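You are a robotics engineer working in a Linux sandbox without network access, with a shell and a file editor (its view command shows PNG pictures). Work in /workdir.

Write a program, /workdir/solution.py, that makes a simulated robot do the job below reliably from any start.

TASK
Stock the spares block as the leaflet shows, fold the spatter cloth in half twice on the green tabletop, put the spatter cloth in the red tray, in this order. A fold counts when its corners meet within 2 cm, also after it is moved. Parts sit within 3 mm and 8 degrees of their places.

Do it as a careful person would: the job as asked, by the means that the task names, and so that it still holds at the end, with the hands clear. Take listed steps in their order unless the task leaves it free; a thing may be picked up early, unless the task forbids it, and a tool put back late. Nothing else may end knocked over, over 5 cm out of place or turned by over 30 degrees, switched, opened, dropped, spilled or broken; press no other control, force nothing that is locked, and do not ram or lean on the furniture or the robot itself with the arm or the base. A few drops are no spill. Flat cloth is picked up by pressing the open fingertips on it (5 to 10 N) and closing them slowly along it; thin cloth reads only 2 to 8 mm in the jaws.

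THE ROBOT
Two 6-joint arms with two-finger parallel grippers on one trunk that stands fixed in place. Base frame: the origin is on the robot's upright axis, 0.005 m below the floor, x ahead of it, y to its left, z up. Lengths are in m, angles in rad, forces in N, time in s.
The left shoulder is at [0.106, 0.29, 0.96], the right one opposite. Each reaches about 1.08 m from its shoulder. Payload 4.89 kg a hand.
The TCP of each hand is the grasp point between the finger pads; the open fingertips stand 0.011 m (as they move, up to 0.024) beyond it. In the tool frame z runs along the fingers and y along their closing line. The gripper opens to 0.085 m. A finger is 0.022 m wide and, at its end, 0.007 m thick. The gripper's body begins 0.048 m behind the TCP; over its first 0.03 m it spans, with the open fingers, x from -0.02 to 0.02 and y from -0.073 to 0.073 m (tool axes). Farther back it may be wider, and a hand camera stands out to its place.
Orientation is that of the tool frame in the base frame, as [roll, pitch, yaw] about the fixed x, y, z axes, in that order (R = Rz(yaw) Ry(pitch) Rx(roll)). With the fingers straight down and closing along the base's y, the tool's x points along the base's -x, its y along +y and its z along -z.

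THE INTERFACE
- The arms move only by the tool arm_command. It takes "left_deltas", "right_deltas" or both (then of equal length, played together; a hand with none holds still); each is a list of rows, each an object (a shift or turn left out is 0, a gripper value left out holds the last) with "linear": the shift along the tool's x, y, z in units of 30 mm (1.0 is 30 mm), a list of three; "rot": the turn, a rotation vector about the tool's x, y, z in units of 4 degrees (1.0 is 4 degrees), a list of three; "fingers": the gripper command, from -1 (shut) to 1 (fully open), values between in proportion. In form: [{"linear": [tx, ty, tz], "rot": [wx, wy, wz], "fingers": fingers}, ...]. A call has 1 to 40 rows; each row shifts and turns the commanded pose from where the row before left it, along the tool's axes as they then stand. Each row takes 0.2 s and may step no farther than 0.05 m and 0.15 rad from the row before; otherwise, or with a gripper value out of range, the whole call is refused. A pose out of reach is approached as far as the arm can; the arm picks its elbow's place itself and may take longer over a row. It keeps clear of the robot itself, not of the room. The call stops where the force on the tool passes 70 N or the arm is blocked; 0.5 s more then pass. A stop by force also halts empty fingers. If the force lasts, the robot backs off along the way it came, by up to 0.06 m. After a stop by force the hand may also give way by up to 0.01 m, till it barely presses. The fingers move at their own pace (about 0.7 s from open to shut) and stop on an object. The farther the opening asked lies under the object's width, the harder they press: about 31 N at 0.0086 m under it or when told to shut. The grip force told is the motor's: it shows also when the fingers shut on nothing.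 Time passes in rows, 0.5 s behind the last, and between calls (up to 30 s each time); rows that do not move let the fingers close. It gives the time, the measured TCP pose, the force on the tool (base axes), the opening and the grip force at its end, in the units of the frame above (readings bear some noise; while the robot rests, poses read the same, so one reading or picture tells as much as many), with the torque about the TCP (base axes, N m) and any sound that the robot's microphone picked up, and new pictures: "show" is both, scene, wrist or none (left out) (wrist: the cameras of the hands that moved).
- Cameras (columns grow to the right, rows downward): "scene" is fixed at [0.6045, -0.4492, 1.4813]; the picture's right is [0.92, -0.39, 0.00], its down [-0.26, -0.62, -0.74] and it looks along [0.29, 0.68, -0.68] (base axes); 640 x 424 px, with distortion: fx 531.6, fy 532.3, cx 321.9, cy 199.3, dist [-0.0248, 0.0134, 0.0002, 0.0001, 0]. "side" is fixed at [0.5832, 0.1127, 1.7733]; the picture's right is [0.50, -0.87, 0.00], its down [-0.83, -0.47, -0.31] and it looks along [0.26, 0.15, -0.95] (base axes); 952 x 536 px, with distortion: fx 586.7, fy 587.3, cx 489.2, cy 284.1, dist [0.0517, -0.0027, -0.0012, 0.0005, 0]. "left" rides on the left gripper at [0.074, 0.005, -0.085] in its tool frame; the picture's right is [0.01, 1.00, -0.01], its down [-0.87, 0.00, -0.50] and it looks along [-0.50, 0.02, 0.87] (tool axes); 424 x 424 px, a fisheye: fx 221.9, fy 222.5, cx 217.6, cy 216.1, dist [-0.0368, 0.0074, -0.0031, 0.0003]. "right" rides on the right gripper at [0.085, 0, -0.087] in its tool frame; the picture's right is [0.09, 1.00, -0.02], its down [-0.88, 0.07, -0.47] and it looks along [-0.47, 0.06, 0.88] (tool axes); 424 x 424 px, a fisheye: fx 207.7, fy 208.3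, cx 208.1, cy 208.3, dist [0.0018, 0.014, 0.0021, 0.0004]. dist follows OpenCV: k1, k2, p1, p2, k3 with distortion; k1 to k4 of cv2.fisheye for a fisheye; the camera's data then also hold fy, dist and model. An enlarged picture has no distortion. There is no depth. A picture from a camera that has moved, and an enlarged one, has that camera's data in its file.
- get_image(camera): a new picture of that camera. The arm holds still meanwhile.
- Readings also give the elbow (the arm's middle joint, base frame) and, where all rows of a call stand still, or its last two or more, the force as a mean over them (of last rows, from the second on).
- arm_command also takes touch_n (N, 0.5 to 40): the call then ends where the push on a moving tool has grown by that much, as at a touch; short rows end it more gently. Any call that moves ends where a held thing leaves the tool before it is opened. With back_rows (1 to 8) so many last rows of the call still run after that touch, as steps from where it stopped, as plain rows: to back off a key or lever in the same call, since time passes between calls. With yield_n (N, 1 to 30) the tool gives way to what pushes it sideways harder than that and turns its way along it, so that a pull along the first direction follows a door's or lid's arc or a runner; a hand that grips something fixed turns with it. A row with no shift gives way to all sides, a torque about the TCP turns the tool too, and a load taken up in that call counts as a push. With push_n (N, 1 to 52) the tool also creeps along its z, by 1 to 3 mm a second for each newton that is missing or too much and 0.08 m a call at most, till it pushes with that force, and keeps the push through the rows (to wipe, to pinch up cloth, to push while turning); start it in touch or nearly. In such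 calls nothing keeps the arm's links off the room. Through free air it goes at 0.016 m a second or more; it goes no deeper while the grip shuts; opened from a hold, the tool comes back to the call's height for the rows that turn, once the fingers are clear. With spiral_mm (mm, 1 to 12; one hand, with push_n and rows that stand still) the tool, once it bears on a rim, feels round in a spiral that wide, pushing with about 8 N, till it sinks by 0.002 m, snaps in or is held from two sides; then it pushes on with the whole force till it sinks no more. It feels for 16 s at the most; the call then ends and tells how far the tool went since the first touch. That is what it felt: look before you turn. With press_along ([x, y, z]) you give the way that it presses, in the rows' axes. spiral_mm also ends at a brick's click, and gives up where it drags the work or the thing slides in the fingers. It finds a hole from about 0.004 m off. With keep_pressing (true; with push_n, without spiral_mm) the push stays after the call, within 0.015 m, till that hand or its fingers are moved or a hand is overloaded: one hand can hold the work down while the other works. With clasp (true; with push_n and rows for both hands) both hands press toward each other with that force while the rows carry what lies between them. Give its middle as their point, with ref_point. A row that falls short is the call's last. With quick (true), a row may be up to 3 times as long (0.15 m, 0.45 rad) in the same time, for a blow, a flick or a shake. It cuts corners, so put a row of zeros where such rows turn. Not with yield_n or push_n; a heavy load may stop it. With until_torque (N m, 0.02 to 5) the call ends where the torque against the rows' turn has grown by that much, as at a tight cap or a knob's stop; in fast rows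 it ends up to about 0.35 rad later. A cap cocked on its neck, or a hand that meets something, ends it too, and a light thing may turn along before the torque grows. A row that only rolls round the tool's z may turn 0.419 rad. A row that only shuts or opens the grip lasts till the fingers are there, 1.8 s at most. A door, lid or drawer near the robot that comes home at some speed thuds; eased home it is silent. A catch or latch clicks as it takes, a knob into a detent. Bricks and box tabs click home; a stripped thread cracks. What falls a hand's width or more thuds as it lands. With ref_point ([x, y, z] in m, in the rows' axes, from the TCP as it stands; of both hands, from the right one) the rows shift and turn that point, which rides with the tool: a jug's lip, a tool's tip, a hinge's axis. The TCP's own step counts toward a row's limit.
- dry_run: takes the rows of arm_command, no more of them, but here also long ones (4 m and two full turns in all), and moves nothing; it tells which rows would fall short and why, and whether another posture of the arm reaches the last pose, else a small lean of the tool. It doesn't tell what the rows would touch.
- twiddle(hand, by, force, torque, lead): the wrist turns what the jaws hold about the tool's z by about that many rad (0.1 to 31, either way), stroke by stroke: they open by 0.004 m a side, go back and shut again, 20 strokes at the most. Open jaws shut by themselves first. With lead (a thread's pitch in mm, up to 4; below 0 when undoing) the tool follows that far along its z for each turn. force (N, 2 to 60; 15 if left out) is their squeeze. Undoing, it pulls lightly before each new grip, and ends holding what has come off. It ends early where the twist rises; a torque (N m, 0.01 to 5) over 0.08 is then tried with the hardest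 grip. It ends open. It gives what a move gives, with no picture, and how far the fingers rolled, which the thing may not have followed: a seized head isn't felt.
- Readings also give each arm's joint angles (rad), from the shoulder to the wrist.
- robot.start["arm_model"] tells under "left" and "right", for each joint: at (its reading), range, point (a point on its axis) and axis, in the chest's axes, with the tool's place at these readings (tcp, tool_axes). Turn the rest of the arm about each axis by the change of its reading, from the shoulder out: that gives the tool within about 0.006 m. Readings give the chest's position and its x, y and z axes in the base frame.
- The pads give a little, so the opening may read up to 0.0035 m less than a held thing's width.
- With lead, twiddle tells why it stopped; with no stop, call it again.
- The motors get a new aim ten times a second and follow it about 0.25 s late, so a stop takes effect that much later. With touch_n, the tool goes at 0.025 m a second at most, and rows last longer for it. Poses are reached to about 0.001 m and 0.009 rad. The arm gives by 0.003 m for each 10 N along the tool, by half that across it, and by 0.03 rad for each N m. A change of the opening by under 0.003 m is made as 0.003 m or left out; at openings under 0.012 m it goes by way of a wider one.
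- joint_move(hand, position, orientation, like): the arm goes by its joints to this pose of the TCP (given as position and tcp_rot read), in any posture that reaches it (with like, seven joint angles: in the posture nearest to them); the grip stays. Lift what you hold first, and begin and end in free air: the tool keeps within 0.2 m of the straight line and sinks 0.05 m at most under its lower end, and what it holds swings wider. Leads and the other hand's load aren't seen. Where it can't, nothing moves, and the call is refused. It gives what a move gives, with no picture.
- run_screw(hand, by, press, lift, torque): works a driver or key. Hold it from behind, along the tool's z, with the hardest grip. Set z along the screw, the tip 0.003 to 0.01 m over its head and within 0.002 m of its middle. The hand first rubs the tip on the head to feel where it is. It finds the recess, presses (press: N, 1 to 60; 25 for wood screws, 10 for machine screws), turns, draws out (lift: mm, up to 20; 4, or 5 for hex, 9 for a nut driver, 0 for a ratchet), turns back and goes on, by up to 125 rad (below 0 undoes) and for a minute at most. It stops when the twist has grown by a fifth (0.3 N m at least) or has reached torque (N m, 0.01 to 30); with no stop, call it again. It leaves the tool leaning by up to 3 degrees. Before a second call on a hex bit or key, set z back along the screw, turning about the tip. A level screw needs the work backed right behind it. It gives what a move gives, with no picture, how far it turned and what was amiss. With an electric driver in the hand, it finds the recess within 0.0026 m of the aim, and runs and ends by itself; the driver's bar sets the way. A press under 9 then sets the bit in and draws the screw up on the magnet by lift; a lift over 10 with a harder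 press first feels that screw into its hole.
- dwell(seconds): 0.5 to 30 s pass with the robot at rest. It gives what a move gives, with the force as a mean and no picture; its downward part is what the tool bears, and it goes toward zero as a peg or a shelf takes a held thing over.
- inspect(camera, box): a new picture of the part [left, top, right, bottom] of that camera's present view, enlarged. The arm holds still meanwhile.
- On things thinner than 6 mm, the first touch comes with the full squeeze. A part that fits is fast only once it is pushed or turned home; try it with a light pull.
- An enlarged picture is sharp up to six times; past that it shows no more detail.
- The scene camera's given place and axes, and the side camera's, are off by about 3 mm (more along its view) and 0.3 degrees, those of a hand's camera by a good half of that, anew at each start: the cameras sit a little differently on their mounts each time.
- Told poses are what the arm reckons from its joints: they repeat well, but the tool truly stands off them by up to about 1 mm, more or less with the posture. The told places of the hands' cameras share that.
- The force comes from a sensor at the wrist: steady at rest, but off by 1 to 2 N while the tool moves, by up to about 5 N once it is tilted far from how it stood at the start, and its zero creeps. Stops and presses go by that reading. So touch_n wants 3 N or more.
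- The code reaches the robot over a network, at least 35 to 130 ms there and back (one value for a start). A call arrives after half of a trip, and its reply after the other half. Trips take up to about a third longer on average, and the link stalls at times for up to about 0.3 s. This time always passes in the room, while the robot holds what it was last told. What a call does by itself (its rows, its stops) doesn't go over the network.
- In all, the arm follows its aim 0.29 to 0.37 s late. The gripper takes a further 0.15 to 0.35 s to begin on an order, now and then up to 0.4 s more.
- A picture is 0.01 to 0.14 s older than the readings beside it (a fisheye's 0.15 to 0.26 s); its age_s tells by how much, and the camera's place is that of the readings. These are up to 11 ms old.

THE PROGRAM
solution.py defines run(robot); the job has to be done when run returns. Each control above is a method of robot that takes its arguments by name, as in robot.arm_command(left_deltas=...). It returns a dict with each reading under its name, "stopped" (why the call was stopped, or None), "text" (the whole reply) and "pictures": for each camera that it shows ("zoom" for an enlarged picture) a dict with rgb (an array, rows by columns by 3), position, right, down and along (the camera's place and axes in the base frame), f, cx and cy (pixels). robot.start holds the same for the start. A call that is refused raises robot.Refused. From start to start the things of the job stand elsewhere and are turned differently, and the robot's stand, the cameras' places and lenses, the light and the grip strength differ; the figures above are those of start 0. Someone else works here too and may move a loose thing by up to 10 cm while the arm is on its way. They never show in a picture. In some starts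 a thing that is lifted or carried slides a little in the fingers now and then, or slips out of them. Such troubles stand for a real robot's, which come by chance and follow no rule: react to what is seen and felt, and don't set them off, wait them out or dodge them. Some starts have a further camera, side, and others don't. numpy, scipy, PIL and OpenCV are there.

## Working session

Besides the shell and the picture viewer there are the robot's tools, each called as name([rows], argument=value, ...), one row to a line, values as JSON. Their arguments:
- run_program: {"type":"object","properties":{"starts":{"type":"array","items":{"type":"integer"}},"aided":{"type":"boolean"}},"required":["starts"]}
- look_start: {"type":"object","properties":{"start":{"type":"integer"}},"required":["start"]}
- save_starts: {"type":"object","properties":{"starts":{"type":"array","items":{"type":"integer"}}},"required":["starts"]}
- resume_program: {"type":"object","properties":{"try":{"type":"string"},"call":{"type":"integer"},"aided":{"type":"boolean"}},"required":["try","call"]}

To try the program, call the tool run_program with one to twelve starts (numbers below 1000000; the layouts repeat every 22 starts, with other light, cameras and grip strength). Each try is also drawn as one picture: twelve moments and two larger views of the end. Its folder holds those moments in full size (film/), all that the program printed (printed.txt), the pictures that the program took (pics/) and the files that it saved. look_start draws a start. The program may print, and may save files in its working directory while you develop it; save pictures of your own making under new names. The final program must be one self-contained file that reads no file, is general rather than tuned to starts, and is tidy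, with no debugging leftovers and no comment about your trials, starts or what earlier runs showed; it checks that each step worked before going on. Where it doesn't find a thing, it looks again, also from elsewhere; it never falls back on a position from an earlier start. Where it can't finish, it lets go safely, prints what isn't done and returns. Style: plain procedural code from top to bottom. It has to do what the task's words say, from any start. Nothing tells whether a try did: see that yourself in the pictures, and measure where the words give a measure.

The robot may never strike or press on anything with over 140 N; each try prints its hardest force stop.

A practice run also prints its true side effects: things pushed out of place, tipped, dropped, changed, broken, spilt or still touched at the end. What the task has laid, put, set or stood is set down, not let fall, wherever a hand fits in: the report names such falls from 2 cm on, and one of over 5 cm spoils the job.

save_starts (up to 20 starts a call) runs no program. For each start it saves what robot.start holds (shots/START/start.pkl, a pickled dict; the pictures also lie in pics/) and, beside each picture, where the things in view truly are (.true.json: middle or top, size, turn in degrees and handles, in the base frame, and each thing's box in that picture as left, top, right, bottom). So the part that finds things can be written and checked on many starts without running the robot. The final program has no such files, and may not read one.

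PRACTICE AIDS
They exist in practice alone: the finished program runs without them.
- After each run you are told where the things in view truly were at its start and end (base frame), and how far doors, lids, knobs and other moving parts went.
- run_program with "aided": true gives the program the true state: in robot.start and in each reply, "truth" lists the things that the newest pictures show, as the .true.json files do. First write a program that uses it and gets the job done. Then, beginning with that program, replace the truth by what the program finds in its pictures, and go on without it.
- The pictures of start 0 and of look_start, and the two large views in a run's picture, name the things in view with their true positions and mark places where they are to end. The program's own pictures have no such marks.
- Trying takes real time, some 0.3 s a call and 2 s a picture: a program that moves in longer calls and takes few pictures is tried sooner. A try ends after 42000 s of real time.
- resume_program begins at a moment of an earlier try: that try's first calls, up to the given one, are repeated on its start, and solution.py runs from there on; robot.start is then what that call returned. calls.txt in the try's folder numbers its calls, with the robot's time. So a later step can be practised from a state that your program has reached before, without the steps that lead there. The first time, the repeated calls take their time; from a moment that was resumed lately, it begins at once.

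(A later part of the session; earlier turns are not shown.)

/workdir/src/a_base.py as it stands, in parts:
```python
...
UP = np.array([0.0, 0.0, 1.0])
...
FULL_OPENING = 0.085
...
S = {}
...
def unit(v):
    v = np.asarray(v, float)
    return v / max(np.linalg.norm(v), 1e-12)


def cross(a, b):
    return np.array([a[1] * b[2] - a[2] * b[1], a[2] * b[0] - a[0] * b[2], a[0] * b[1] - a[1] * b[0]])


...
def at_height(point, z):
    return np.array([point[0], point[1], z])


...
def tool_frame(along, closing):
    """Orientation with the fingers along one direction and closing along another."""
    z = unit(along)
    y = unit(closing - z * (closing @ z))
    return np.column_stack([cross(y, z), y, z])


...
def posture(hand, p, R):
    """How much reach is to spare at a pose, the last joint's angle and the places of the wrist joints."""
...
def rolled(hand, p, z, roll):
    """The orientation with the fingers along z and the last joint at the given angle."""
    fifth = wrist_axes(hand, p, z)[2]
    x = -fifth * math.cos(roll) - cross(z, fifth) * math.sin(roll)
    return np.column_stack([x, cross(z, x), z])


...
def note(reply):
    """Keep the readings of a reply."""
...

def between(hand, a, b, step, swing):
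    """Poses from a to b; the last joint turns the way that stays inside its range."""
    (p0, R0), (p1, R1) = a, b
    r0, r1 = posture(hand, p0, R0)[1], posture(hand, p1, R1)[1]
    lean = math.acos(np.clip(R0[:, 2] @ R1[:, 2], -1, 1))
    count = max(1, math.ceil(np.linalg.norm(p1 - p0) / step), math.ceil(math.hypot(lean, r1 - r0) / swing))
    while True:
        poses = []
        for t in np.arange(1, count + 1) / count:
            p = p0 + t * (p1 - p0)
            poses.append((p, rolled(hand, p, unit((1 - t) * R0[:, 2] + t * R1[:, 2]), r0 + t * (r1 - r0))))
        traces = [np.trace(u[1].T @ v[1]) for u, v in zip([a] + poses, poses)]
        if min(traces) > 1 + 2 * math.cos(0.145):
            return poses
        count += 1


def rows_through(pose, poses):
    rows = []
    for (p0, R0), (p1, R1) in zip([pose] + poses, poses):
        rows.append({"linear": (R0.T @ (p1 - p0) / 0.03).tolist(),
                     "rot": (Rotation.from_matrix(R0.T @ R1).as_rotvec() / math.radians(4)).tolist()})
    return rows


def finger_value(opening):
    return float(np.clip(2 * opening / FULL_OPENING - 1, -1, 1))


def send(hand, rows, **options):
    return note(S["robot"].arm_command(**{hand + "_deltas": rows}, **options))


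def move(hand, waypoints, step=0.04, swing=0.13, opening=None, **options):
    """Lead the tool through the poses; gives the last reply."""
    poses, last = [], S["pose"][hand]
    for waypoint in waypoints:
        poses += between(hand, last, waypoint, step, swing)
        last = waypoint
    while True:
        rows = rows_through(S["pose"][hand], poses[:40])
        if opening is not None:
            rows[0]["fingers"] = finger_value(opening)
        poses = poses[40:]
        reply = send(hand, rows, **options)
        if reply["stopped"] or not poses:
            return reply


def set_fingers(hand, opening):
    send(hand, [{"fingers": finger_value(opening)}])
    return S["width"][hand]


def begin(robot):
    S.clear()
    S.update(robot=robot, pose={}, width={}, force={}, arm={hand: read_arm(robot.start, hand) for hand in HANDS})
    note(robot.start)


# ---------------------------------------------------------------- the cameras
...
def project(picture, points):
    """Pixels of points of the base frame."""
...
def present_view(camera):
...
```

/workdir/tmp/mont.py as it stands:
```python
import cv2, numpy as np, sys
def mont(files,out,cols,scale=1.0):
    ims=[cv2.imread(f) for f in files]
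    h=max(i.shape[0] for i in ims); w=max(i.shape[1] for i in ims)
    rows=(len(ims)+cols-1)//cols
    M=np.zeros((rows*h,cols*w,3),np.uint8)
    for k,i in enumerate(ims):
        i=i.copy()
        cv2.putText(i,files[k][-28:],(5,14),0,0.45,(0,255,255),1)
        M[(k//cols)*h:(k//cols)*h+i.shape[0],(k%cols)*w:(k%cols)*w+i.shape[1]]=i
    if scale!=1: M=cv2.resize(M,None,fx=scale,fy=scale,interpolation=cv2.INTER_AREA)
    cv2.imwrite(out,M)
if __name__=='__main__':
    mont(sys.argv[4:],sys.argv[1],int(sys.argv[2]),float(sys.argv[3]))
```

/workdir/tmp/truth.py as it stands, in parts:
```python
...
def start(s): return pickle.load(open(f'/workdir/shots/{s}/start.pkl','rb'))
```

```bash
cd /workdir; d=$(ls -d runs/* | tail -1); cat $d/log.txt | cut -c1-330; ls $d/pics | grep png
```

```text
{'left': {'shoulder': array([0.06  , 0.42  , 0.9601]), 'upper': np.float64(0.42499728786621144), 'fore': np.float64(0.3920198194381912), 'offset': np.float64(-0.13406673), 'wrist': np.float64(0.09998436999999999), 'tool': np.float64(0.24202495999999998), 'roll': 3.05433}, 'right': {'shoulder': array([ 0.06  , -0.42  ,  0.9601]),
err [-0.6  0.2 -0.4] [-0.0227 -0.2292  0.3204] None 3.2 (np.float64(0.14200933003747085), 0.02481778882331902) [-0.019, 0.658, 0.0, 1.199, 1.861, 1.571, -0.024] [-1.1  0.9  0.1]
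time_s: 3.2
left_position: [0.7994, 0.3002, 0.9446]
left_tcp_rot: [-3.142, 0.004, 3.136]
left_ft_force: [-1.1, 0.9, 0.1]
left_moment: [-0.13, -0.16, 0.0]
left_width: 0.0851
left_gripper_force: 0.2
left_joint angles: [-0.019, 0.658, 0.0, 1.199, 1.861, 1.571, -0.024]
left_elbow: [0.3202, 0.418, 1.296]
right_position: [0.5549, -0.0797, 1.0426]
right_tcp_rot: [3.139, 0.0, 3.141]
right_ft_force: [-0.4, -0.4, 0.4]
right_moment: [0.06, -0.06, 0.0]
right_width: 0.0851
right_gripper_force: 0.0
right_joint angles: [0.377, 0.244, 0.0, 1.552, 1.798, 1.569, 0.375]
right_elbow: [0.1531, -0.376, 1.3719]
left joints allow a turn about the tool's z of: [2.967, -2.967]
chest position: [-0.0, -0.0, 0.9601]
chest axes: [[1.0, 0.0, 0.0], [0.0, 1.0, 0.0], [0.0, 0.0, 1.0]]
err [ 0.  -1.1 -0.2] [ 0.1489  0.1142 -0.31  ] None 8.0 (np.float64(0.13951781644029204), 1.8412767522122586) [-0.017, 0.663, 0.0, 1.187, 1.848, 1.573, -1.841] [-0.5  1.  -0.2]
err [ 0.2  0.3 -0.7] [0.2627 0.2297 0.2053] None 11.4 (np.float64(0.1167316694303383), 0.18528256806270127) [-0.182, 0.824, 0.0, 1.082, 1.901, 1.567, -0.185] [-0.4 -0.2 -0.2]
err [-0.6516  0.0754  0.6   ] [-0.0915 -0.1718 -0.1487] None 14.4 (np.float64(0.17817840558259856), -1.2123010733748238) [-0.29, 0.675, 0.0, 1.347, 2.023, 1.574, 1.213] [0.4 0.1 0.4]
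err [ 0.4484 -0.6754  0.6   ] [-0.2055 -0.1153  0.3775] None 19.6 (np.float64(0.17982437384080385), 1.6062713751204223) [-0.099, 0.672, 0.0, 1.353, 2.028, 1.569, -1.606] [-0.1  0.3 -0.1]
err [-0.215   0.8834  0.5   ] [-0.0336  0.1147 -0.3204] None 26.8 (np.float64(0.24842547382841917), -2.4414190168465986) [-0.264, 0.524, 0.0, 1.604, 2.131, 1.569, 2.442] [-0.5  0.4 -0.3]
err [-0.7 -0.4 -1.4] [ 0.034  -0.0573  0.034 ] None 31.4 (np.float64(0.12709336655912162), 0.005485592408967538) [-0.005, 0.848, 0.0, 1.129, 1.977, 1.571, -0.005] [-0.6  0.7 -0.5]
err [0.2 0.7 0. ] [-0.0913  0.0573  0.034 ] None 32.5 (np.float64(0.1340038535018938), 0.006208955825157408) [-0.005, 0.918, 0.0, 1.162, 2.079, 1.573, -0.005] [-0.3  0.2 -0.4]
err [ 0.   0.6 24.1] [-0.0913  0.0573  0.034 ] stopped in row 11 (left hand): the force on the tool changed by as much as was asked; the commanded pose now lies on the row's line, as far along as the tool got 35.2 (np.float64(0.1355634530791222), 0.006082112855839685) [-0.005, 0.937, 0.0, 1.169, 2.105, 1.573, -0.005] [-0.4  0.4 
time_s: 35.2
left_position: [0.84, 0.2906, 0.7691]
left_tcp_rot: [3.14, -0.001, 3.141]
left_ft_force: [-0.4, 0.4, 0.6]
left_moment: [-0.06, -0.04, 0.01]
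left_width: 0.0
left_gripper_force: 23.2
left_joint angles: [-0.005, 0.937, 0.0, 1.169, 2.105, 1.573, -0.005]
left_elbow: [0.4029, 0.415, 1.2111]
right_position: [0.5549, -0.0797, 1.0426]
right_tcp_rot: [3.139, 0.0, 3.141]
right_ft_force: [-0.2, -0.9, 0.1]
right_moment: [0.13, -0.05, 0.0]
right_width: 0.0851
right_gripper_force: 0.1
right_joint angles: [0.377, 0.244, 0.0, 1.552, 1.798, 1.569, 0.375]
right_elbow: [0.1531, -0.376, 1.3719]
left joints allow a turn about the tool's z of: [2.967, -2.967]
chest position: [-0.0, -0.0, 0.9601]
chest axes: [[1.0, 0.0, 0.0], [0.0, 1.0, 0.0], [0.0, 0.0, 1.0]]
stopped in row 11 (left hand): the force on the tool changed by as much as was asked; the commanded pose now lies on the row's line, as far along as the tool got
time_s: 36.3
left_position: [0.8401, 0.2906, 0.7691]
left_tcp_rot: [3.14, -0.001, 3.141]
left_ft_force: [0.1, 0.4, 0.0]
left_mean force: [0.02, 0.52, 0.3]
left_moment: [-0.05, 0.01, 0.01]
left_width: 0.0
left_gripper_force: 22.8
left_joint angles: [-0.005, 0.939, 0.0, 1.169, 2.107, 1.573, -0.005]
left_elbow: [0.4029, 0.415, 1.2111]
right_position: [0.5549, -0.0798, 1.0426]
right_tcp_rot: [3.139, 0.0, 3.141]
right_ft_force: [-0.3, -0.6, 0.2]
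right_mean force: [-0.23, -0.69, 0.33]
right_moment: [0.1, -0.05, 0.0]
right_width: 0.0851
right_gripper_force: 0.1
right_joint angles: [0.377, 0.244, 0.0, 1.552, 1.798, 1.569, 0.375]
right_elbow: [0.1531, -0.376, 1.3719]
chest position: [-0.0, -0.0, 0.9601]
chest axes: [[1.0, 0.0, 0.0], [0.0, 1.0, 0.0], [0.0, 0.0, 1.0]]
err [-0.5 -0.4 -0.7] [-0.0913  0.0573  0.034 ] None 37.8 (np.float64(0.1345865080016987), 0.004802119105398095) [-0.003, 0.918, 0.0, 1.164, 2.08, 1.573, -0.003] [-0.2  0.2 -0.4]
err [-0.5 -0.4 23.5] [0.0339 0.0573 0.0339] stopped in row 10 (left hand): the force on the tool changed by as much as was asked; the commanded pose now lies on the row's line, as far along as the tool got 40.5 (np.float64(0.13602845136162223), 0.005480928158164493) [-0.005, 0.937, 0.0, 1.169, 2.107, 1.571, -0.003] [-0.3  0.6  0
time_s: 40.5
left_position: [0.8395, 0.2896, 0.7685]
left_tcp_rot: [-3.141, -0.001, 3.141]
left_ft_force: [-0.3, 0.6, 0.4]
left_moment: [-0.08, -0.01, 0.0]
left_width: 0.03
left_gripper_force: 0.1
left_joint angles: [-0.005, 0.937, 0.0, 1.169, 2.107, 1.571, -0.003]
left_elbow: [0.4032, 0.415, 1.211]
right_position: [0.5549, -0.0797, 1.0426]
right_tcp_rot: [3.139, 0.0, 3.141]
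right_ft_force: [-0.5, -1.1, 0.0]
right_moment: [0.15, -0.07, 0.0]
right_width: 0.0851
right_gripper_force: 0.0
right_joint angles: [0.377, 0.244, 0.0, 1.552, 1.798, 1.569, 0.375]
right_elbow: [0.1531, -0.376, 1.3719]
left joints allow a turn about the tool's z of: [2.967, -2.967]
chest position: [-0.0, -0.0, 0.9601]
chest axes: [[1.0, 0.0, 0.0], [0.0, 1.0, 0.0], [0.0, 0.0, 1.0]]
stopped in row 10 (left hand): the force on the tool changed by as much as was asked; the commanded pose now lies on the row's line, as far along as the tool got
err [ 0.2  0.2 -0.3] [-0.0913  0.0573  0.034 ] None 42.0 (np.float64(0.13395029587164076), 0.005567727214677127) [-0.005, 0.918, 0.0, 1.162, 2.079, 1.573, -0.005] [ 0.   0.6 -0.3]
err [ 0.3  0.2 18.9] [0.0339 0.0573 0.0339] stopped in row 13 (left hand): the force on the tool changed by as much as was asked; the commanded pose now lies on the row's line, as far along as the tool got 45.1 (np.float64(0.13565519996300113), 0.006245284933172537) [-0.005, 0.946, 0.0, 1.169, 2.114, 1.571, -0.005] [-0.5 -0.1  0
time_s: 45.1
left_position: [0.8403, 0.2902, 0.7639]
left_tcp_rot: [-3.141, -0.001, 3.141]
left_ft_force: [-0.5, -0.1, 0.8]
left_moment: [0.01, -0.07, 0.01]
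left_width: 0.0599
left_gripper_force: 0.1
left_joint angles: [-0.005, 0.946, 0.0, 1.169, 2.114, 1.571, -0.005]
left_elbow: [0.405, 0.415, 1.209]
right_position: [0.5549, -0.0797, 1.0426]
right_tcp_rot: [3.139, 0.0, 3.141]
right_ft_force: [-0.4, -0.7, 0.1]
right_moment: [0.11, -0.05, 0.0]
right_width: 0.0851
right_gripper_force: 0.0
right_joint angles: [0.377, 0.244, 0.0, 1.552, 1.798, 1.569, 0.375]
right_elbow: [0.1531, -0.376, 1.3719]
left joints allow a turn about the tool's z of: [2.967, -2.967]
chest position: [-0.0, -0.0, 0.9601]
chest axes: [[1.0, 0.0, 0.0], [0.0, 1.0, 0.0], [0.0, 0.0, 1.0]]
stopped in row 13 (left hand): the force on the tool changed by as much as was asked; the commanded pose now lies on the row's line, as far along as the tool got
err [-0.1 -0.1 -0.4] [-0.0913  0.0573  0.034 ] None 46.4 (np.float64(0.12577053622111178), 0.005184788556053325) [-0.005, 0.85, 0.0, 1.126, 1.974, 1.573, -0.003] [-0.2  0.8 -1. ]
err [ 0.  -0.1 -0.4] [-0.0913  0.0573  0.034 ] None 47.3 (np.float64(0.12567215145861077), 0.0051841995468484324) [-0.005, 0.85, 0.0, 1.124, 1.972, 1.573, -0.003] [-0.3  1.  -1.3]
err [0.1 0.  0.8] [-0.0913  0.0573  0.034 ] None 48.2 (np.float64(0.12536944878346234), 0.00531185955430292) [-0.005, 0.848, 0.0, 1.124, 1.97, 1.573, -0.003] [-0.5  0.4 -1.7]
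{'stopped': None, 'text': 'left hand would fall short: row 1 (row 1: joint 3 at its end (1 is at the shoulder); short by 0.171 m and 0.0 rad; no clear posture reaches the last pose from here)', 'left hand would fall short': 'row 1 (row 1: joint 3 at its end (1 is at the shoulder); short by 0.171 m and 0.0 rad; no clear posture r
000_left.png
000_right.png
000_scene.png
000_side.png
001_left.png
002_zoom.png
003_zoom.png
006_zoom.png
008_zoom.png
011_zoom.png
014_zoom.png
017_zoom.png
```

```bash
cd /workdir; d=runs/005_start0/pics; python3 tmp/mont.py tmp/m.png 3 1 $d/001_left.png $d/0{02,08,11,14,17}_zoom.png;  python3 tmp/mont.py tmp/m2.png 2 1 $d/00{3,6}_zoom.png
```

```text
(no output)
```

View /workdir/tmp/m.png

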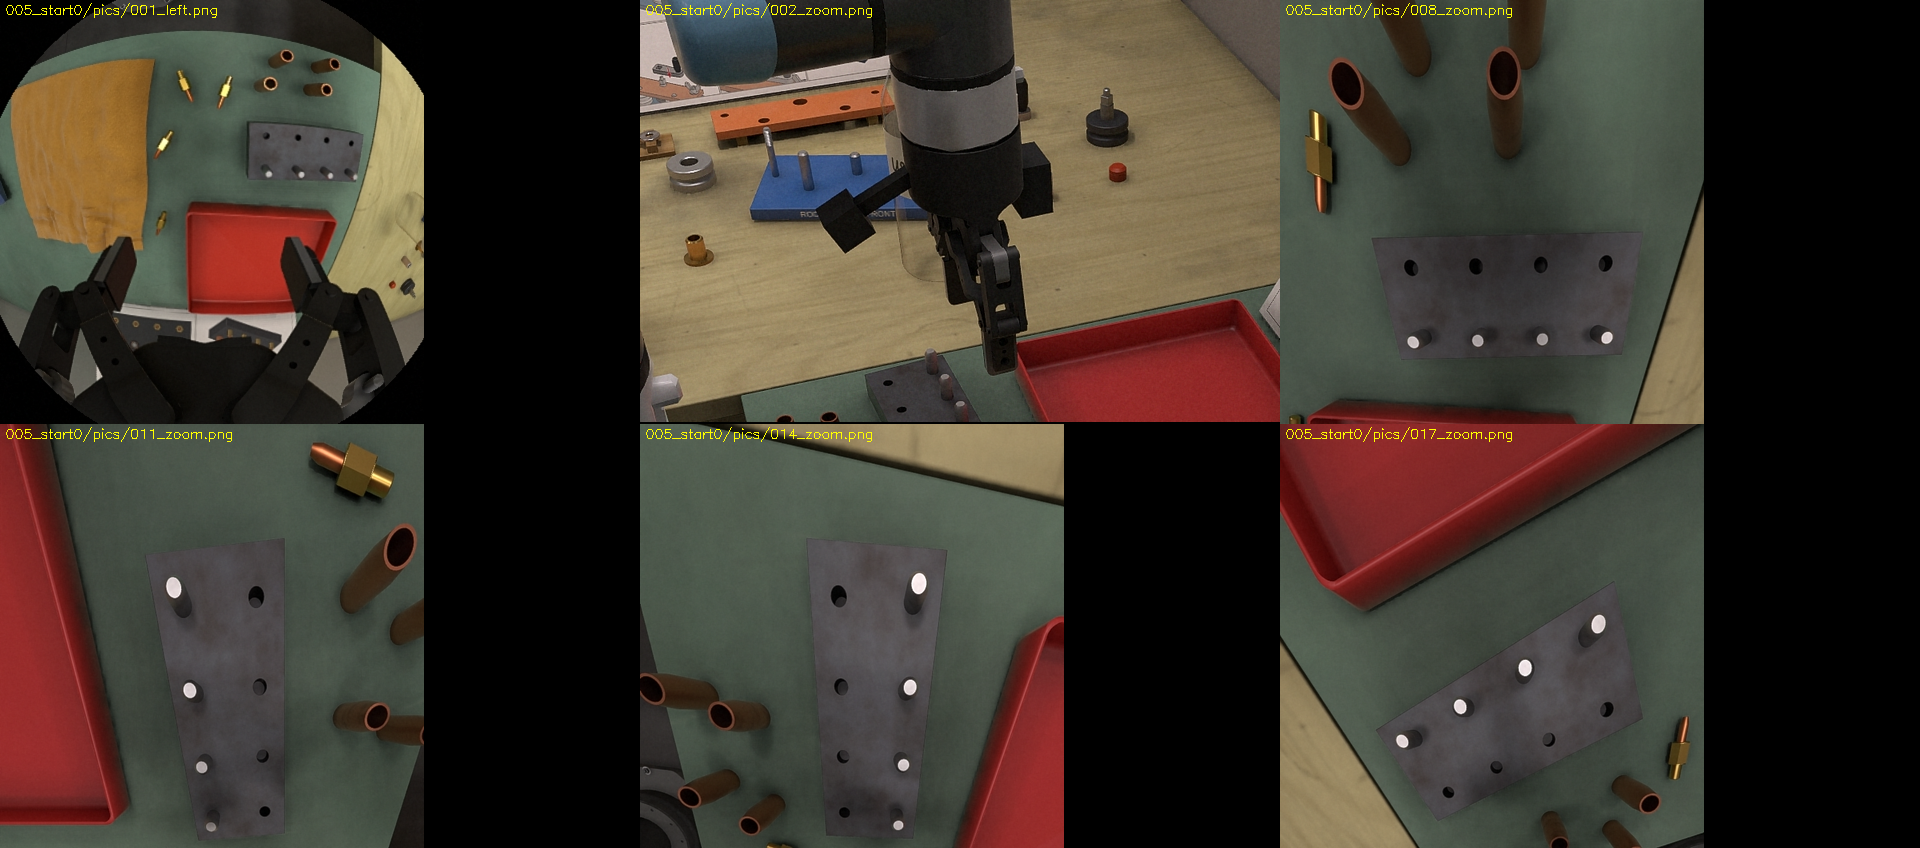

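View /workdir/tmp/m2.png

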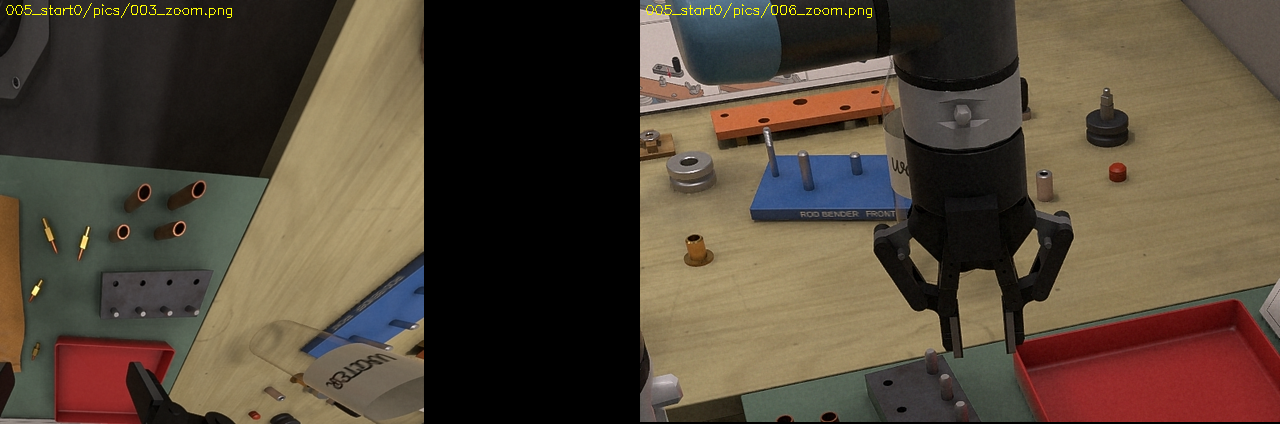

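```bash
cd /workdir
python3 - <<'E'
s=open('src/a_base.py').read()
s=s.replace('''def send(hand, rows, **options):
    return note(S["robot"].arm_command(**{hand + "_deltas": rows}, **options))
''','''def send(hand, poses, fingers=(), **options):
    """One call through the poses. The robot's aim is tracked, and taken from the readings where it strays."""
    rows = rows_through(S["aim"][hand], poses)
    for row, opening in zip(rows, fingers):
        row["fingers"] = finger_value(opening)
    reply = note(S["robot"].arm_command(**{hand + "_deltas": rows}, **options))
    (p, R), (q, Q) = poses[-1], S["pose"][hand]
    if reply["stopped"] or np.linalg.norm(p - q) > 0.0015:
        p = q
    if Rotation.from_matrix(R.T @ Q).magnitude() > 0.015:
        R = Q
    S["aim"][hand] = (p, R)
    return reply
''')
s=s.replace('''    poses, last = [], S["pose"][hand]
''','''    poses, last = [], S["aim"][hand]
''')
s=s.replace('''        rows = rows_through(S["pose"][hand], poses[:40])
        if opening is not None:
            rows[0]["fingers"] = finger_value(opening)
        poses = poses[40:]
        reply = send(hand, rows, **options)
''','''        reply = send(hand, poses[:40], [] if opening is None else [opening], **options)
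        poses = poses[40:]
''')
s=s.replace('''    send(hand, [{"fingers": finger_value(opening)}])''','''    send(hand, [S["aim"][hand]], [opening])''')
s=s.replace('''    note(robot.start)
''','''    note(robot.start)
    S["aim"] = dict(S["pose"])
''')
open('src/a_base.py','w').write(s)
E
cat > src/dev.py <<'E'

np.set_printoptions(precision=4, suppress=True, linewidth=200)
_log = []
def P(*a):
    if not _log: _log.append(open("log.txt", "w"))
    print(*a, file=_log[0], flush=True)
def things(r, name):
    T = r.get("truth", [])
    T = T["things"] if isinstance(T, dict) else T
    return [t for t in T if t["name"] == name]
def corners_true(cam="scene", radius=0.22, tag="", dz=0.04):
    c = S["cc"]
    view = present_view(cam)
    px = project(view, [c + [0, 0, dz] + radius * d for d in (view["right"], -view["right"], view["down"] * .7, -view["down"] * .7)])
    h, w = view["rgb"].shape[:2]
    lo = np.clip(px.min(0), 0, [w - 20, h - 20]); hi = np.clip(px.max(0), lo + 20, [w, h])
    r = S["robot"].inspect(camera=cam, box=[int(v) for v in (*lo, *hi)])
    t = things(r, "spatter cloth")[0]
    P(tag, t["own_corners"], t["top_z"], t["lies_open"])
    return np.array(t["own_corners"])
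def tipz(opening):
    return float(np.interp(opening, [0, 0.015, 0.03, 0.045, 0.06, 0.085], [0.0241, 0.0241, 0.0235, 0.0217, 0.019, 0.011]))
E
cat > src/x2.py <<'E'

def pinch(h, point, R, opening=0.04, force=7):
    z = R[:, 2]
    p = point - z * tipz(opening)
    move(h, [(p + UP * 0.1, R), (p + UP * 0.012, R)], opening=opening)
    r = move(h, [(p - UP * 0.006, R)], step=0.003, touch_n=4)
    P("touch", S["pose"][h][0] - p, S["force"][h])
    ops = [opening] * 4 + list(np.arange(opening - 0.004, 0.011, -0.004)) + [0] * 3
    r = send(h, [S["aim"][h]] * len(ops), ops, push_n=force)
    P("pinched", S["pose"][h][0] - p, S["force"][h], S["width"][h], r["stopped"], r["time_s"])
    return S["pose"][h][0]

def run(robot):
    begin(robot)
    zt = things(robot.start, "green tabletop")[0]["top"][2]
    C = np.array(things(robot.start, "spatter cloth")[0]["own_corners"])
    S["cc"] = C.mean(0)
    h = "left"
    a, b = (C[1] + C[2]) / 2, (C[0] + C[3]) / 2
    d = unit(at_height(b - a, 0)); L = np.linalg.norm(b - a)
    R = tool_frame(-UP, d)
    inset = 0.028
    p = pinch(h, at_height(a + d * inset, zt), R)
    span = L - 2 * inset
    arc = lambda t: (p + d * span / 2 * (1 - math.cos(t)) + UP * (span / 2 * math.sin(t) + 0.004), R)
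    for k in range(4):
        r = move(h, [arc(t) for t in np.linspace(k, k + 1, 7)[1:] * math.pi / 4])
        P(r["stopped"], S["width"][h], S["force"][h])
        corners_true()
    set_fingers(h, 0.04)
    corners_true()
    move(h, [(S["aim"][h][0] + UP * 0.2, R)])
    corners_true()
E
cat src/a_base.py src/dev.py src/x2.py > solution.py
cat > last <<'E'
#!/bin/bash
ls -d /workdir/runs/* | tail -${1:-1} | head -1
E
chmod +x last
```

```text
(no output)
```

run_program(starts=[16], aided=true)

```text
start 16: the program ran to its end; ended at 28 s after 15 calls; force stops 0; side effects: none; picture: runs/006_start16/film.png
truly, at the start (base frame, m): spares block middle [0.74, 0.445, 0.756], turned -80.0 degrees; gas nozzle middle [0.694, 0.599, 0.759], turned 132.0 degrees; contact tip middle [0.632, 0.348, 0.739], turned 108.0 degrees; gas nozzle middle [0.637, 0.388, 0.759], turned 160.0 degrees; contact tip middle [0.678, 0.291, 0.739], turned 105.0 degrees; gas nozzle middle [0.612, 0.255, 0.759], turned -161.0 degrees; contact tip middle [0.818, 0.295, 0.739], turned 73.0 degrees; gas nozzle middle [0.644, 0.514, 0.759], turned -138.0 degrees; contact tip middle [0.746, 0.287, 0.739], turned 85.0 degrees; spatter cloth middle [0.855, 0.124, 0.735], its own corners [[0.706, 0.261, 0.734], [0.711, -0.018, 0.735], [1.004, 0.003, 0.734], [0.996, 0.247, 0.734]], 97% lying open; green tabletop top [0.922, -0.259, 0.733], turned -91.0 degrees; red tray top [0.927, 0.425, 0.737], turned -87.0 degrees; spacer sleeve middle [0.461, 0.858, 0.75], turned 49.0 degrees; flanged bronze bush middle [0.568, 0.892, 0.747], turned 41.0 degrees; flanged bronze bush middle [0.485, 0.906, 0.747], turned -49.0 degrees
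truly, at the end (base frame, m): spares block middle [0.74, 0.445, 0.756], turned -80.0 degrees; gas nozzle middle [0.694, 0.599, 0.759], turned 132.0 degrees; contact tip middle [0.632, 0.348, 0.739], turned 108.0 degrees; gas nozzle middle [0.637, 0.388, 0.759], turned 160.0 degrees; contact tip middle [0.678, 0.291, 0.739], turned 105.0 degrees; gas nozzle middle [0.612, 0.255, 0.759], turned -161.0 degrees; contact tip middle [0.818, 0.295, 0.739], turned 73.0 degrees; gas nozzle middle [0.644, 0.514, 0.759], turned -138.0 degrees; contact tip middle [0.746, 0.287, 0.739], turned 85.0 degrees; spatter cloth middle [0.858, 0.18, 0.738], its own corners [[0.708, 0.244, 0.735], [0.843, 0.115, 0.736], [0.927, 0.124, 0.735], [0.99, 0.241, 0.734]], 43% lying open; green tabletop top [0.922, -0.259, 0.733], turned -91.0 degrees; red tray top [0.927, 0.425, 0.737], turned -87.0 degrees; red tray middle [0.927, 0.425, 0.75], turned -87.0 degrees; spares block leaflet middle [1.17, 0.339, 0.875], turned -91.0 degrees
```

```bash
cd /workdir; d=$(./last); cat $d/log.txt | cut -c1-330; python3 tmp/mont.py tmp/m.png 3 0.8 $d/pics/*zoom.png
```

```text
touch [0.0002 0.0002 0.0028] [0.2 0.1 1.4]
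pinched [0.0006 0.     0.0039] [ 0.9 -0.2  7.4] 0.0029 None 16.4
None 0.0029 [ 0.3 -0.3  0.1]
 [[0.708, 0.243, 0.735], [0.784, -0.017, 0.734], [0.932, -0.013, 0.734], [0.989, 0.242, 0.734]] 0.825 0.79
None 0.0029 [ 0.  -0.3 -0.1]
 [[0.708, 0.244, 0.735], [0.848, 0.086, 0.74], [0.877, 0.07, 0.756], [0.99, 0.241, 0.734]] 0.857 0.59
None 0.0029 [ 0.3 -0.1  0.6]
 [[0.708, 0.244, 0.735], [0.846, 0.116, 0.735], [0.91, 0.126, 0.737], [0.99, 0.241, 0.734]] 0.827 0.43
None 0.0029 [-0.2 -0.1  1.5]
 [[0.708, 0.244, 0.735], [0.843, 0.115, 0.737], [0.923, 0.127, 0.735], [0.99, 0.241, 0.734]] 0.766 0.43
 [[0.708, 0.244, 0.735], [0.843, 0.115, 0.737], [0.928, 0.124, 0.735], [0.99, 0.241, 0.734]] 0.775 0.43
 [[0.708, 0.244, 0.735], [0.843, 0.115, 0.736], [0.927, 0.124, 0.735], [0.99, 0.241, 0.734]] 0.761 0.43
```

View /workdir/tmp/m.png

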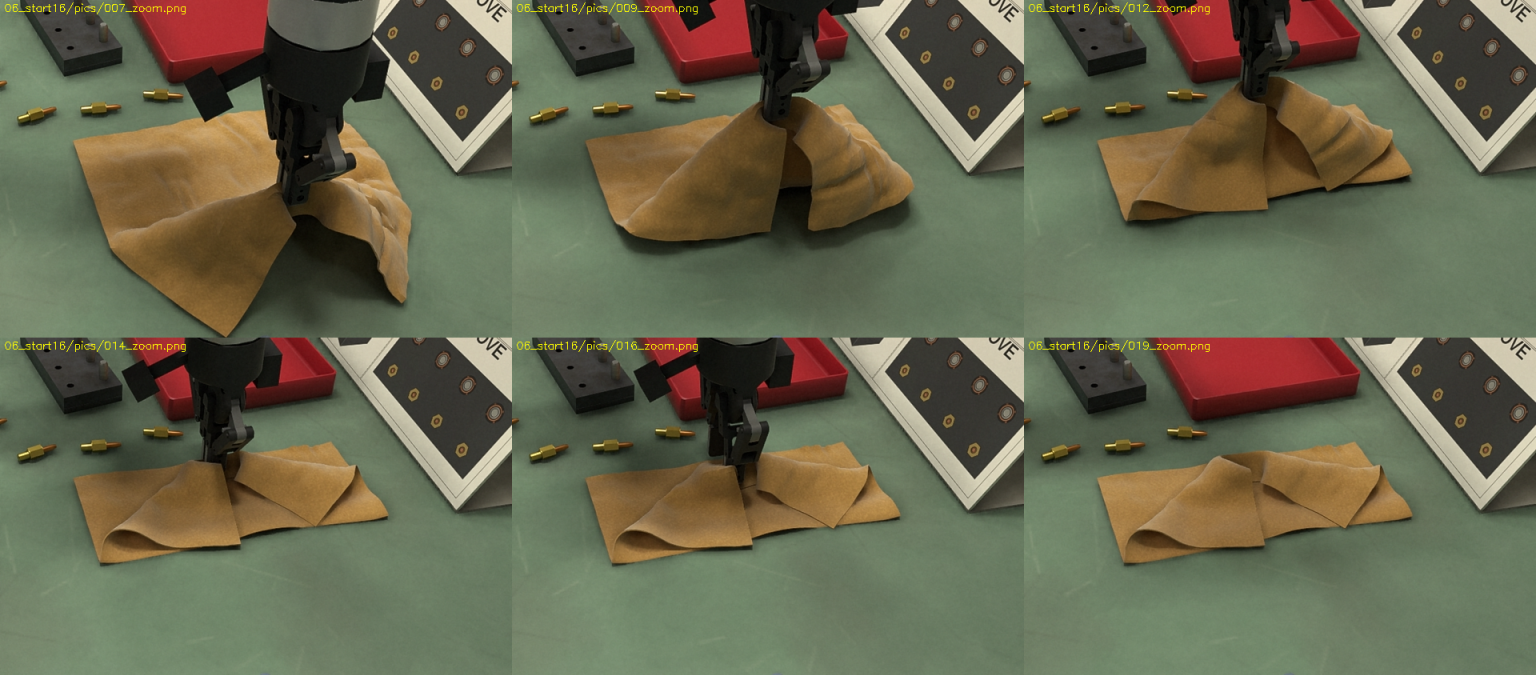

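```bash
cd /workdir
python3 - <<'E'
s=open('src/a_base.py').read()
i=s.index('def between('); j=s.index('def begin(')
s=s[:i]+'''def between(hand, a, b, count):
    """Poses from a to b; the last joint turns the way that stays inside its range."""
    (p0, R0), (p1, R1) = a, b
    r0, r1 = posture(hand, p0, R0)[1], posture(hand, p1, R1)[1]
    poses = []
    for t in np.arange(1, count + 1) / count:
        p = p0 + t * (p1 - p0)
        poses.append((p, rolled(hand, p, unit((1 - t) * R0[:, 2] + t * R1[:, 2]), r0 + t * (r1 - r0))))
    return poses


def angle_between(R0, R1):
    return math.acos(np.clip((np.trace(R0.T @ R1) - 1) / 2, -1, 1))


def rows_needed(hand, a, b, step, swing):
    poses = [a] + between(hand, a, b, 8)
    fastest = max(angle_between(u[1], v[1]) for u, v in zip(poses, poses[1:]))
    return max(1, math.ceil(np.linalg.norm(b[0] - a[0]) / step), math.ceil(8 * fastest / swing))


def rows_through(pose, poses, openings):
    rows = []
    for (p0, R0), (p1, R1) in zip([pose] + poses, poses):
        rows.append({"linear": (R0.T @ (p1 - p0) / 0.03).tolist(),
                     "rot": (Rotation.from_matrix(R0.T @ R1).as_rotvec() / math.radians(4)).tolist()})
    for row, opening in zip(rows, openings):
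        row["fingers"] = float(np.clip(2 * opening / FULL_OPENING - 1, -1, 1))
    return rows


def send(paths, openings=(), **options):
    """One call through the poses of each hand. The robot's aim is tracked, or read where it has strayed."""
    deltas = {hand + "_deltas": rows_through(S["aim"][hand], poses, openings) for hand, poses in paths.items()}
    reply = note(S["robot"].arm_command(**deltas, **options))
    for hand, poses in paths.items():
        (p, R), (q, Q) = poses[-1], S["pose"][hand]
        if reply["stopped"] or np.linalg.norm(p - q) > 0.0015:
            p = q
        S["aim"][hand] = (p, Q if angle_between(R, Q) > 0.015 else R)
    return reply


def move_together(routes, step=0.04, swing=0.13, opening=None, **options):
    """Lead each hand through its waypoints, in step with the other; gives the last reply."""
    legs = {hand: list(zip([S["aim"][hand]] + route, route)) for hand, route in routes.items()}
    paths = {hand: [] for hand in routes}
    for ends in zip(*legs.values()):
        count = max(rows_needed(hand, a, b, step, swing) for hand, (a, b) in zip(legs, ends))
        for hand, (a, b) in zip(legs, ends):
            paths[hand] += between(hand, a, b, count)
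    for first in range(0, max(len(poses) for poses in paths.values()), 40):
        reply = send({hand: poses[first:first + 40] for hand, poses in paths.items()},
                     [] if opening is None else [opening], **options)
        if reply["stopped"]:
            break
    return reply


def move(hand, route, **options):
    return move_together({hand: route}, **options)


def set_fingers(hand, opening):
    send({hand: [S["aim"][hand]]}, [opening])
    return S["width"][hand]


'''+s[j:]
open('src/a_base.py','w').write(s)
E
cat >> src/dev.py <<'E'
def lean(direction, angle):
    return unit(at_height(direction, 0)) * math.sin(angle) - UP * math.cos(angle)
def tip_pose(point, R, opening=0.0):
    """TCP pose whose fingertips' middle is over the point, lowest edge at its height"""
    low = 0.011 * abs(R[2, 0]) + (opening / 2 + 0.007) * abs(R[2, 1])
    return point - R[:, 2] * tipz(opening) + UP * low, R
def xpinch(h, point, R, opening=0.03, force=7, shift=np.zeros(3)):
    p = tip_pose(point, R, opening)[0]
    r = move(h, [(p + UP * 0.1, R), (p + UP * 0.014, R)], opening=opening)
    if r["stopped"]: P(r["stopped"])
    r = move(h, [(p - UP * 0.006, R)], step=0.003, touch_n=4)
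    P("touch", S["pose"][h][0] - p, S["force"][h])
    ops = [opening] * 4 + list(np.arange(opening - 0.004, 0.0119, -0.004)) + [0] * 3
    q = S["aim"][h][0]
    r = send({h: [(q + shift * (1 - o / opening), R) for o in ops]}, ops, push_n=force)
    P("pinched", S["pose"][h][0] - p, S["force"][h], S["width"][h], r["stopped"], r["time_s"])
    return S["pose"][h][0]
E
cat > src/x3.py <<'E'

def run(robot):
    begin(robot)
    var = {221.9: 0, 208.4: 1}.get(robot.start["pictures"]["left"]["f"], 2)
    zt = things(robot.start, "green tabletop")[0]["top"][2]
    C = np.array(things(robot.start, "spatter cloth")[0]["own_corners"]); C[:, 2] = zt
    S["cc"] = C.mean(0)
    pairs = {"left": (3, 0), "right": (2, 1)}
    d = unit(C[0] + C[1] - C[2] - C[3]); e = cross(d, UP)   # e: to the left
    G = {}
    for h, (i, j) in pairs.items():
        inw = -e if h == "left" else e
        closing, off = [(e, inw * 0.022 + d * 0.004), (d if h == "left" else -d, inw * 0.008 + d * 0.022),
                        (unit(d + inw) * (-1 if h == "left" else 1), unit(d + inw) * 0.032)][var]
        R = tool_frame(lean(-d, [0.15, 0.0, 0.0][var]), closing)
        if var == 1 and R[:, 0] @ inw > 0: closing = -closing; R = tool_frame(R[:, 2], closing)
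        P(h, posture(h, *tip_pose(C[i] + off, R))[:2])
        xpinch(h, C[i] + off, R, shift=[inw, d, unit(d + inw)][var] * 0.013)
        G[h] = (closing, S["aim"][h][0] + R[:, 2] * 0.024, inw)
    C1 = corners_true(tag="pinched")
    def pose(h, t):
        closing, a, inw = G[h]
        b = C1[pairs[h][1]] + inw * [0.022, 0.008, 0.018][var] - d * [0.006, 0.02, 0.02][var] + UP * 0.008
        s = (1 - math.cos(t * math.pi)) / 2
        R = tool_frame(lean(-d, [0.15, 0.0, 0.0][var] * (1 - s) + s * 0.6), closing)
        return a + (b - a) * s + UP * 0.11 * math.sin(t * math.pi) - R[:, 2] * 0.024, R
    for lo, hi in ((0, 0.5), (0.5, 1)):
        r = move_together({h: [pose(h, t) for t in np.linspace(lo, hi, 11)[1:]] for h in pairs})
        P(r["stopped"], S["width"], S["force"])
        corners_true()
    send({h: [S["aim"][h]] for h in pairs}, [0.03])
    corners_true(tag="open")
    move_together({h: [(S["aim"][h][0] - S["aim"][h][1][:, 2] * 0.04 + d * 0.01, S["aim"][h][1]), (S["aim"][h][0] - S["aim"][h][1][:, 2] * 0.2, S["aim"][h][1])] for h in pairs}, step=0.02)
    C2 = corners_true(tag="end")
    P("gaps", C2[3] - C2[0], C2[2] - C2[1])
E
cat src/a_base.py src/dev.py src/x3.py > solution.py
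```

```text
(no output)
```

run_program(starts=[0,22,44], aided=true)

```text
start 0: the program ran to its end; ended at 29 s after 15 calls; force stops 0; side effects: none; picture: runs/007_start0/film.png
truly, at the start (base frame, m): spares block middle [0.782, 0.428, 0.768], turned -89.0 degrees; gas nozzle middle [0.697, 0.427, 0.77], turned 29.0 degrees; contact tip middle [0.712, 0.316, 0.751], turned 72.0 degrees; gas nozzle middle [0.663, 0.437, 0.77], turned 27.0 degrees; contact tip middle [0.703, 0.269, 0.751], turned 111.0 degrees; gas nozzle middle [0.666, 0.379, 0.77], turned 136.0 degrees; contact tip middle [0.897, 0.223, 0.751], turned 66.0 degrees; gas nozzle middle [0.701, 0.361, 0.77], turned 2.0 degrees; contact tip middle [0.778, 0.238, 0.751], turned 54.0 degrees; spatter cloth middle [0.795, 0.078, 0.746], its own corners [[0.662, 0.23, 0.746], [0.636, -0.047, 0.747], [0.929, -0.058, 0.746], [0.948, 0.186, 0.746]], 96% lying open; green tabletop top [0.943, -0.328, 0.745], turned -93.0 degrees; red tray top [0.978, 0.371, 0.749], turned -94.0 degrees; black paint tin middle [0.504, 0.686, 0.805], turned 22.0 degrees; blue work t-shirt middle [0.759, -0.35, 0.767], its own corners (two of the hem, then the upper outer ends) [[0.843, -0.156, 0.746], [0.759, -0.292, 0.746], [0.872, -0.389, 0.757], [0.841, -0.227, 0.761]], the middle of its top edge [0.765, -0.512, 0.786], 23% lying open; jig star knob middle [0.448, 0.794, 0.756], turned 154.0 degrees; flanged bronze bush middle [0.562, 0.801, 0.757], turned 23.0 degrees
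truly, at the end (base frame, m): spares block middle [0.782, 0.428, 0.768], turned -89.0 degrees; gas nozzle middle [0.697, 0.427, 0.77], turned 29.0 degrees; contact tip middle [0.712, 0.316, 0.751], turned 72.0 degrees; gas nozzle middle [0.663, 0.437, 0.77], turned 27.0 degrees; contact tip middle [0.703, 0.269, 0.751], turned 111.0 degrees; gas nozzle middle [0.666, 0.379, 0.77], turned 136.0 degrees; contact tip middle [0.897, 0.223, 0.751], turned 66.0 degrees; gas nozzle middle [0.701, 0.361, 0.77], turned 2.0 degrees; contact tip middle [0.778, 0.238, 0.751], turned 54.0 degrees; spatter cloth middle [0.689, 0.087, 0.748], its own corners [[0.66, 0.23, 0.746], [0.639, -0.048, 0.746], [0.644, -0.046, 0.751], [0.669, 0.215, 0.752]], 47% lying open; green tabletop top [0.943, -0.328, 0.745], turned -93.0 degrees; red tray top [0.978, 0.371, 0.749], turned -94.0 degrees; blue work t-shirt middle [0.759, -0.35, 0.767], its own corners (two of the hem, then the upper outer ends) [[0.843, -0.156, 0.746], [0.759, -0.292, 0.746], [0.872, -0.389, 0.757], [0.841, -0.227, 0.761]], the middle of its top edge [0.765, -0.512, 0.786], 23% lying open

start 22: the program ran to its end; ended at 35 s after 15 calls; force stops 0; side effects: none; picture: runs/007_start22/film.png
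truly, at the start (base frame, m): spares block middle [0.782, 0.428, 0.768], turned -89.0 degrees; gas nozzle middle [0.697, 0.427, 0.77], turned 29.0 degrees; contact tip middle [0.712, 0.316, 0.751], turned 72.0 degrees; gas nozzle middle [0.663, 0.437, 0.77], turned 27.0 degrees; contact tip middle [0.703, 0.269, 0.751], turned 111.0 degrees; gas nozzle middle [0.666, 0.379, 0.77], turned 136.0 degrees; contact tip middle [0.897, 0.223, 0.751], turned 66.0 degrees; gas nozzle middle [0.701, 0.361, 0.77], turned 2.0 degrees; contact tip middle [0.778, 0.238, 0.751], turned 54.0 degrees; spatter cloth middle [0.795, 0.078, 0.746], its own corners [[0.662, 0.23, 0.746], [0.636, -0.047, 0.747], [0.929, -0.058, 0.746], [0.948, 0.186, 0.746]], 96% lying open; green tabletop top [0.943, -0.328, 0.745], turned -93.0 degrees; red tray top [0.978, 0.371, 0.749], turned -94.0 degrees; black paint tin middle [0.504, 0.686, 0.805], turned 22.0 degrees
truly, at the end (base frame, m): spares block middle [0.782, 0.428, 0.768], turned -89.0 degrees; gas nozzle middle [0.697, 0.427, 0.77], turned 29.0 degrees; contact tip middle [0.712, 0.316, 0.751], turned 72.0 degrees; gas nozzle middle [0.663, 0.437, 0.77], turned 27.0 degrees; contact tip middle [0.703, 0.269, 0.751], turned 111.0 degrees; gas nozzle middle [0.666, 0.379, 0.77], turned 136.0 degrees; contact tip middle [0.897, 0.223, 0.751], turned 66.0 degrees; gas nozzle middle [0.701, 0.361, 0.77], turned 2.0 degrees; contact tip middle [0.778, 0.238, 0.751], turned 54.0 degrees; spatter cloth middle [0.703, 0.088, 0.747], its own corners [[0.644, 0.227, 0.746], [0.633, -0.046, 0.747], [0.689, -0.047, 0.749], [0.692, 0.188, 0.748]], 48% lying open; green tabletop top [0.943, -0.328, 0.745], turned -93.0 degrees; red tray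 top [0.978, 0.371, 0.749], turned -94.0 degrees; blue work t-shirt middle [0.759, -0.35, 0.767], its own corners (two of the hem, then the upper outer ends) [[0.843, -0.156, 0.746], [0.759, -0.292, 0.746], [0.872, -0.389, 0.757], [0.841, -0.227, 0.761]], the middle of its top edge [0.765, -0.512, 0.786], 23% lying open

start 44: the program ran to its end; ended at 33 s after 15 calls; force stops 0; side effects: none; picture: runs/007_start44/film.png
truly, at the start (base frame, m): spares block middle [0.783, 0.428, 0.768], turned -89.0 degrees; gas nozzle middle [0.697, 0.427, 0.77], turned 29.0 degrees; contact tip middle [0.712, 0.316, 0.751], turned 72.0 degrees; gas nozzle middle [0.663, 0.437, 0.77], turned 27.0 degrees; contact tip middle [0.703, 0.269, 0.751], turned 111.0 degrees; gas nozzle middle [0.666, 0.379, 0.77], turned 136.0 degrees; contact tip middle [0.897, 0.223, 0.751], turned 66.0 degrees; gas nozzle middle [0.701, 0.361, 0.77], turned 2.0 degrees; contact tip middle [0.778, 0.238, 0.751], turned 54.0 degrees; spatter cloth middle [0.795, 0.078, 0.746], its own corners [[0.662, 0.23, 0.746], [0.636, -0.047, 0.747], [0.929, -0.059, 0.746], [0.948, 0.185, 0.746]], 96% lying open; green tabletop top [0.943, -0.329, 0.745], turned -93.0 degrees; red tray top [0.978, 0.371, 0.749], turned -94.0 degrees; black paint tin middle [0.504, 0.686, 0.805], turned 22.0 degrees; water bottle middle [0.869, 0.695, 0.881], turned -29.0 degrees
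truly, at the end (base frame, m): spares block middle [0.783, 0.428, 0.768], turned -89.0 degrees; gas nozzle middle [0.697, 0.427, 0.77], turned 29.0 degrees; contact tip middle [0.712, 0.316, 0.751], turned 72.0 degrees; gas nozzle middle [0.663, 0.437, 0.77], turned 27.0 degrees; contact tip middle [0.703, 0.269, 0.751], turned 111.0 degrees; gas nozzle middle [0.666, 0.379, 0.77], turned 136.0 degrees; contact tip middle [0.897, 0.223, 0.751], turned 66.0 degrees; gas nozzle middle [0.701, 0.361, 0.77], turned 2.0 degrees; contact tip middle [0.778, 0.238, 0.751], turned 54.0 degrees; spatter cloth middle [0.722, 0.117, 0.75], its own corners [[0.594, 0.214, 0.74], [0.661, -0.048, 0.747], [0.862, 0.096, 0.746], [0.686, 0.228, 0.749]], 60% lying open; green tabletop top [0.943, -0.329, 0.745], turned -93.0 degrees; red tray top [0.978, 0.371, 0.749], turned -94.0 degrees; blue work t-shirt middle [0.759, -0.35, 0.767], its own corners (two of the hem, then the upper outer ends) [[0.843, -0.156, 0.746], [0.759, -0.292, 0.746], [0.872, -0.389, 0.757], [0.841, -0.228, 0.761]], the middle of its top edge [0.765, -0.512, 0.786], 23% lying open
```

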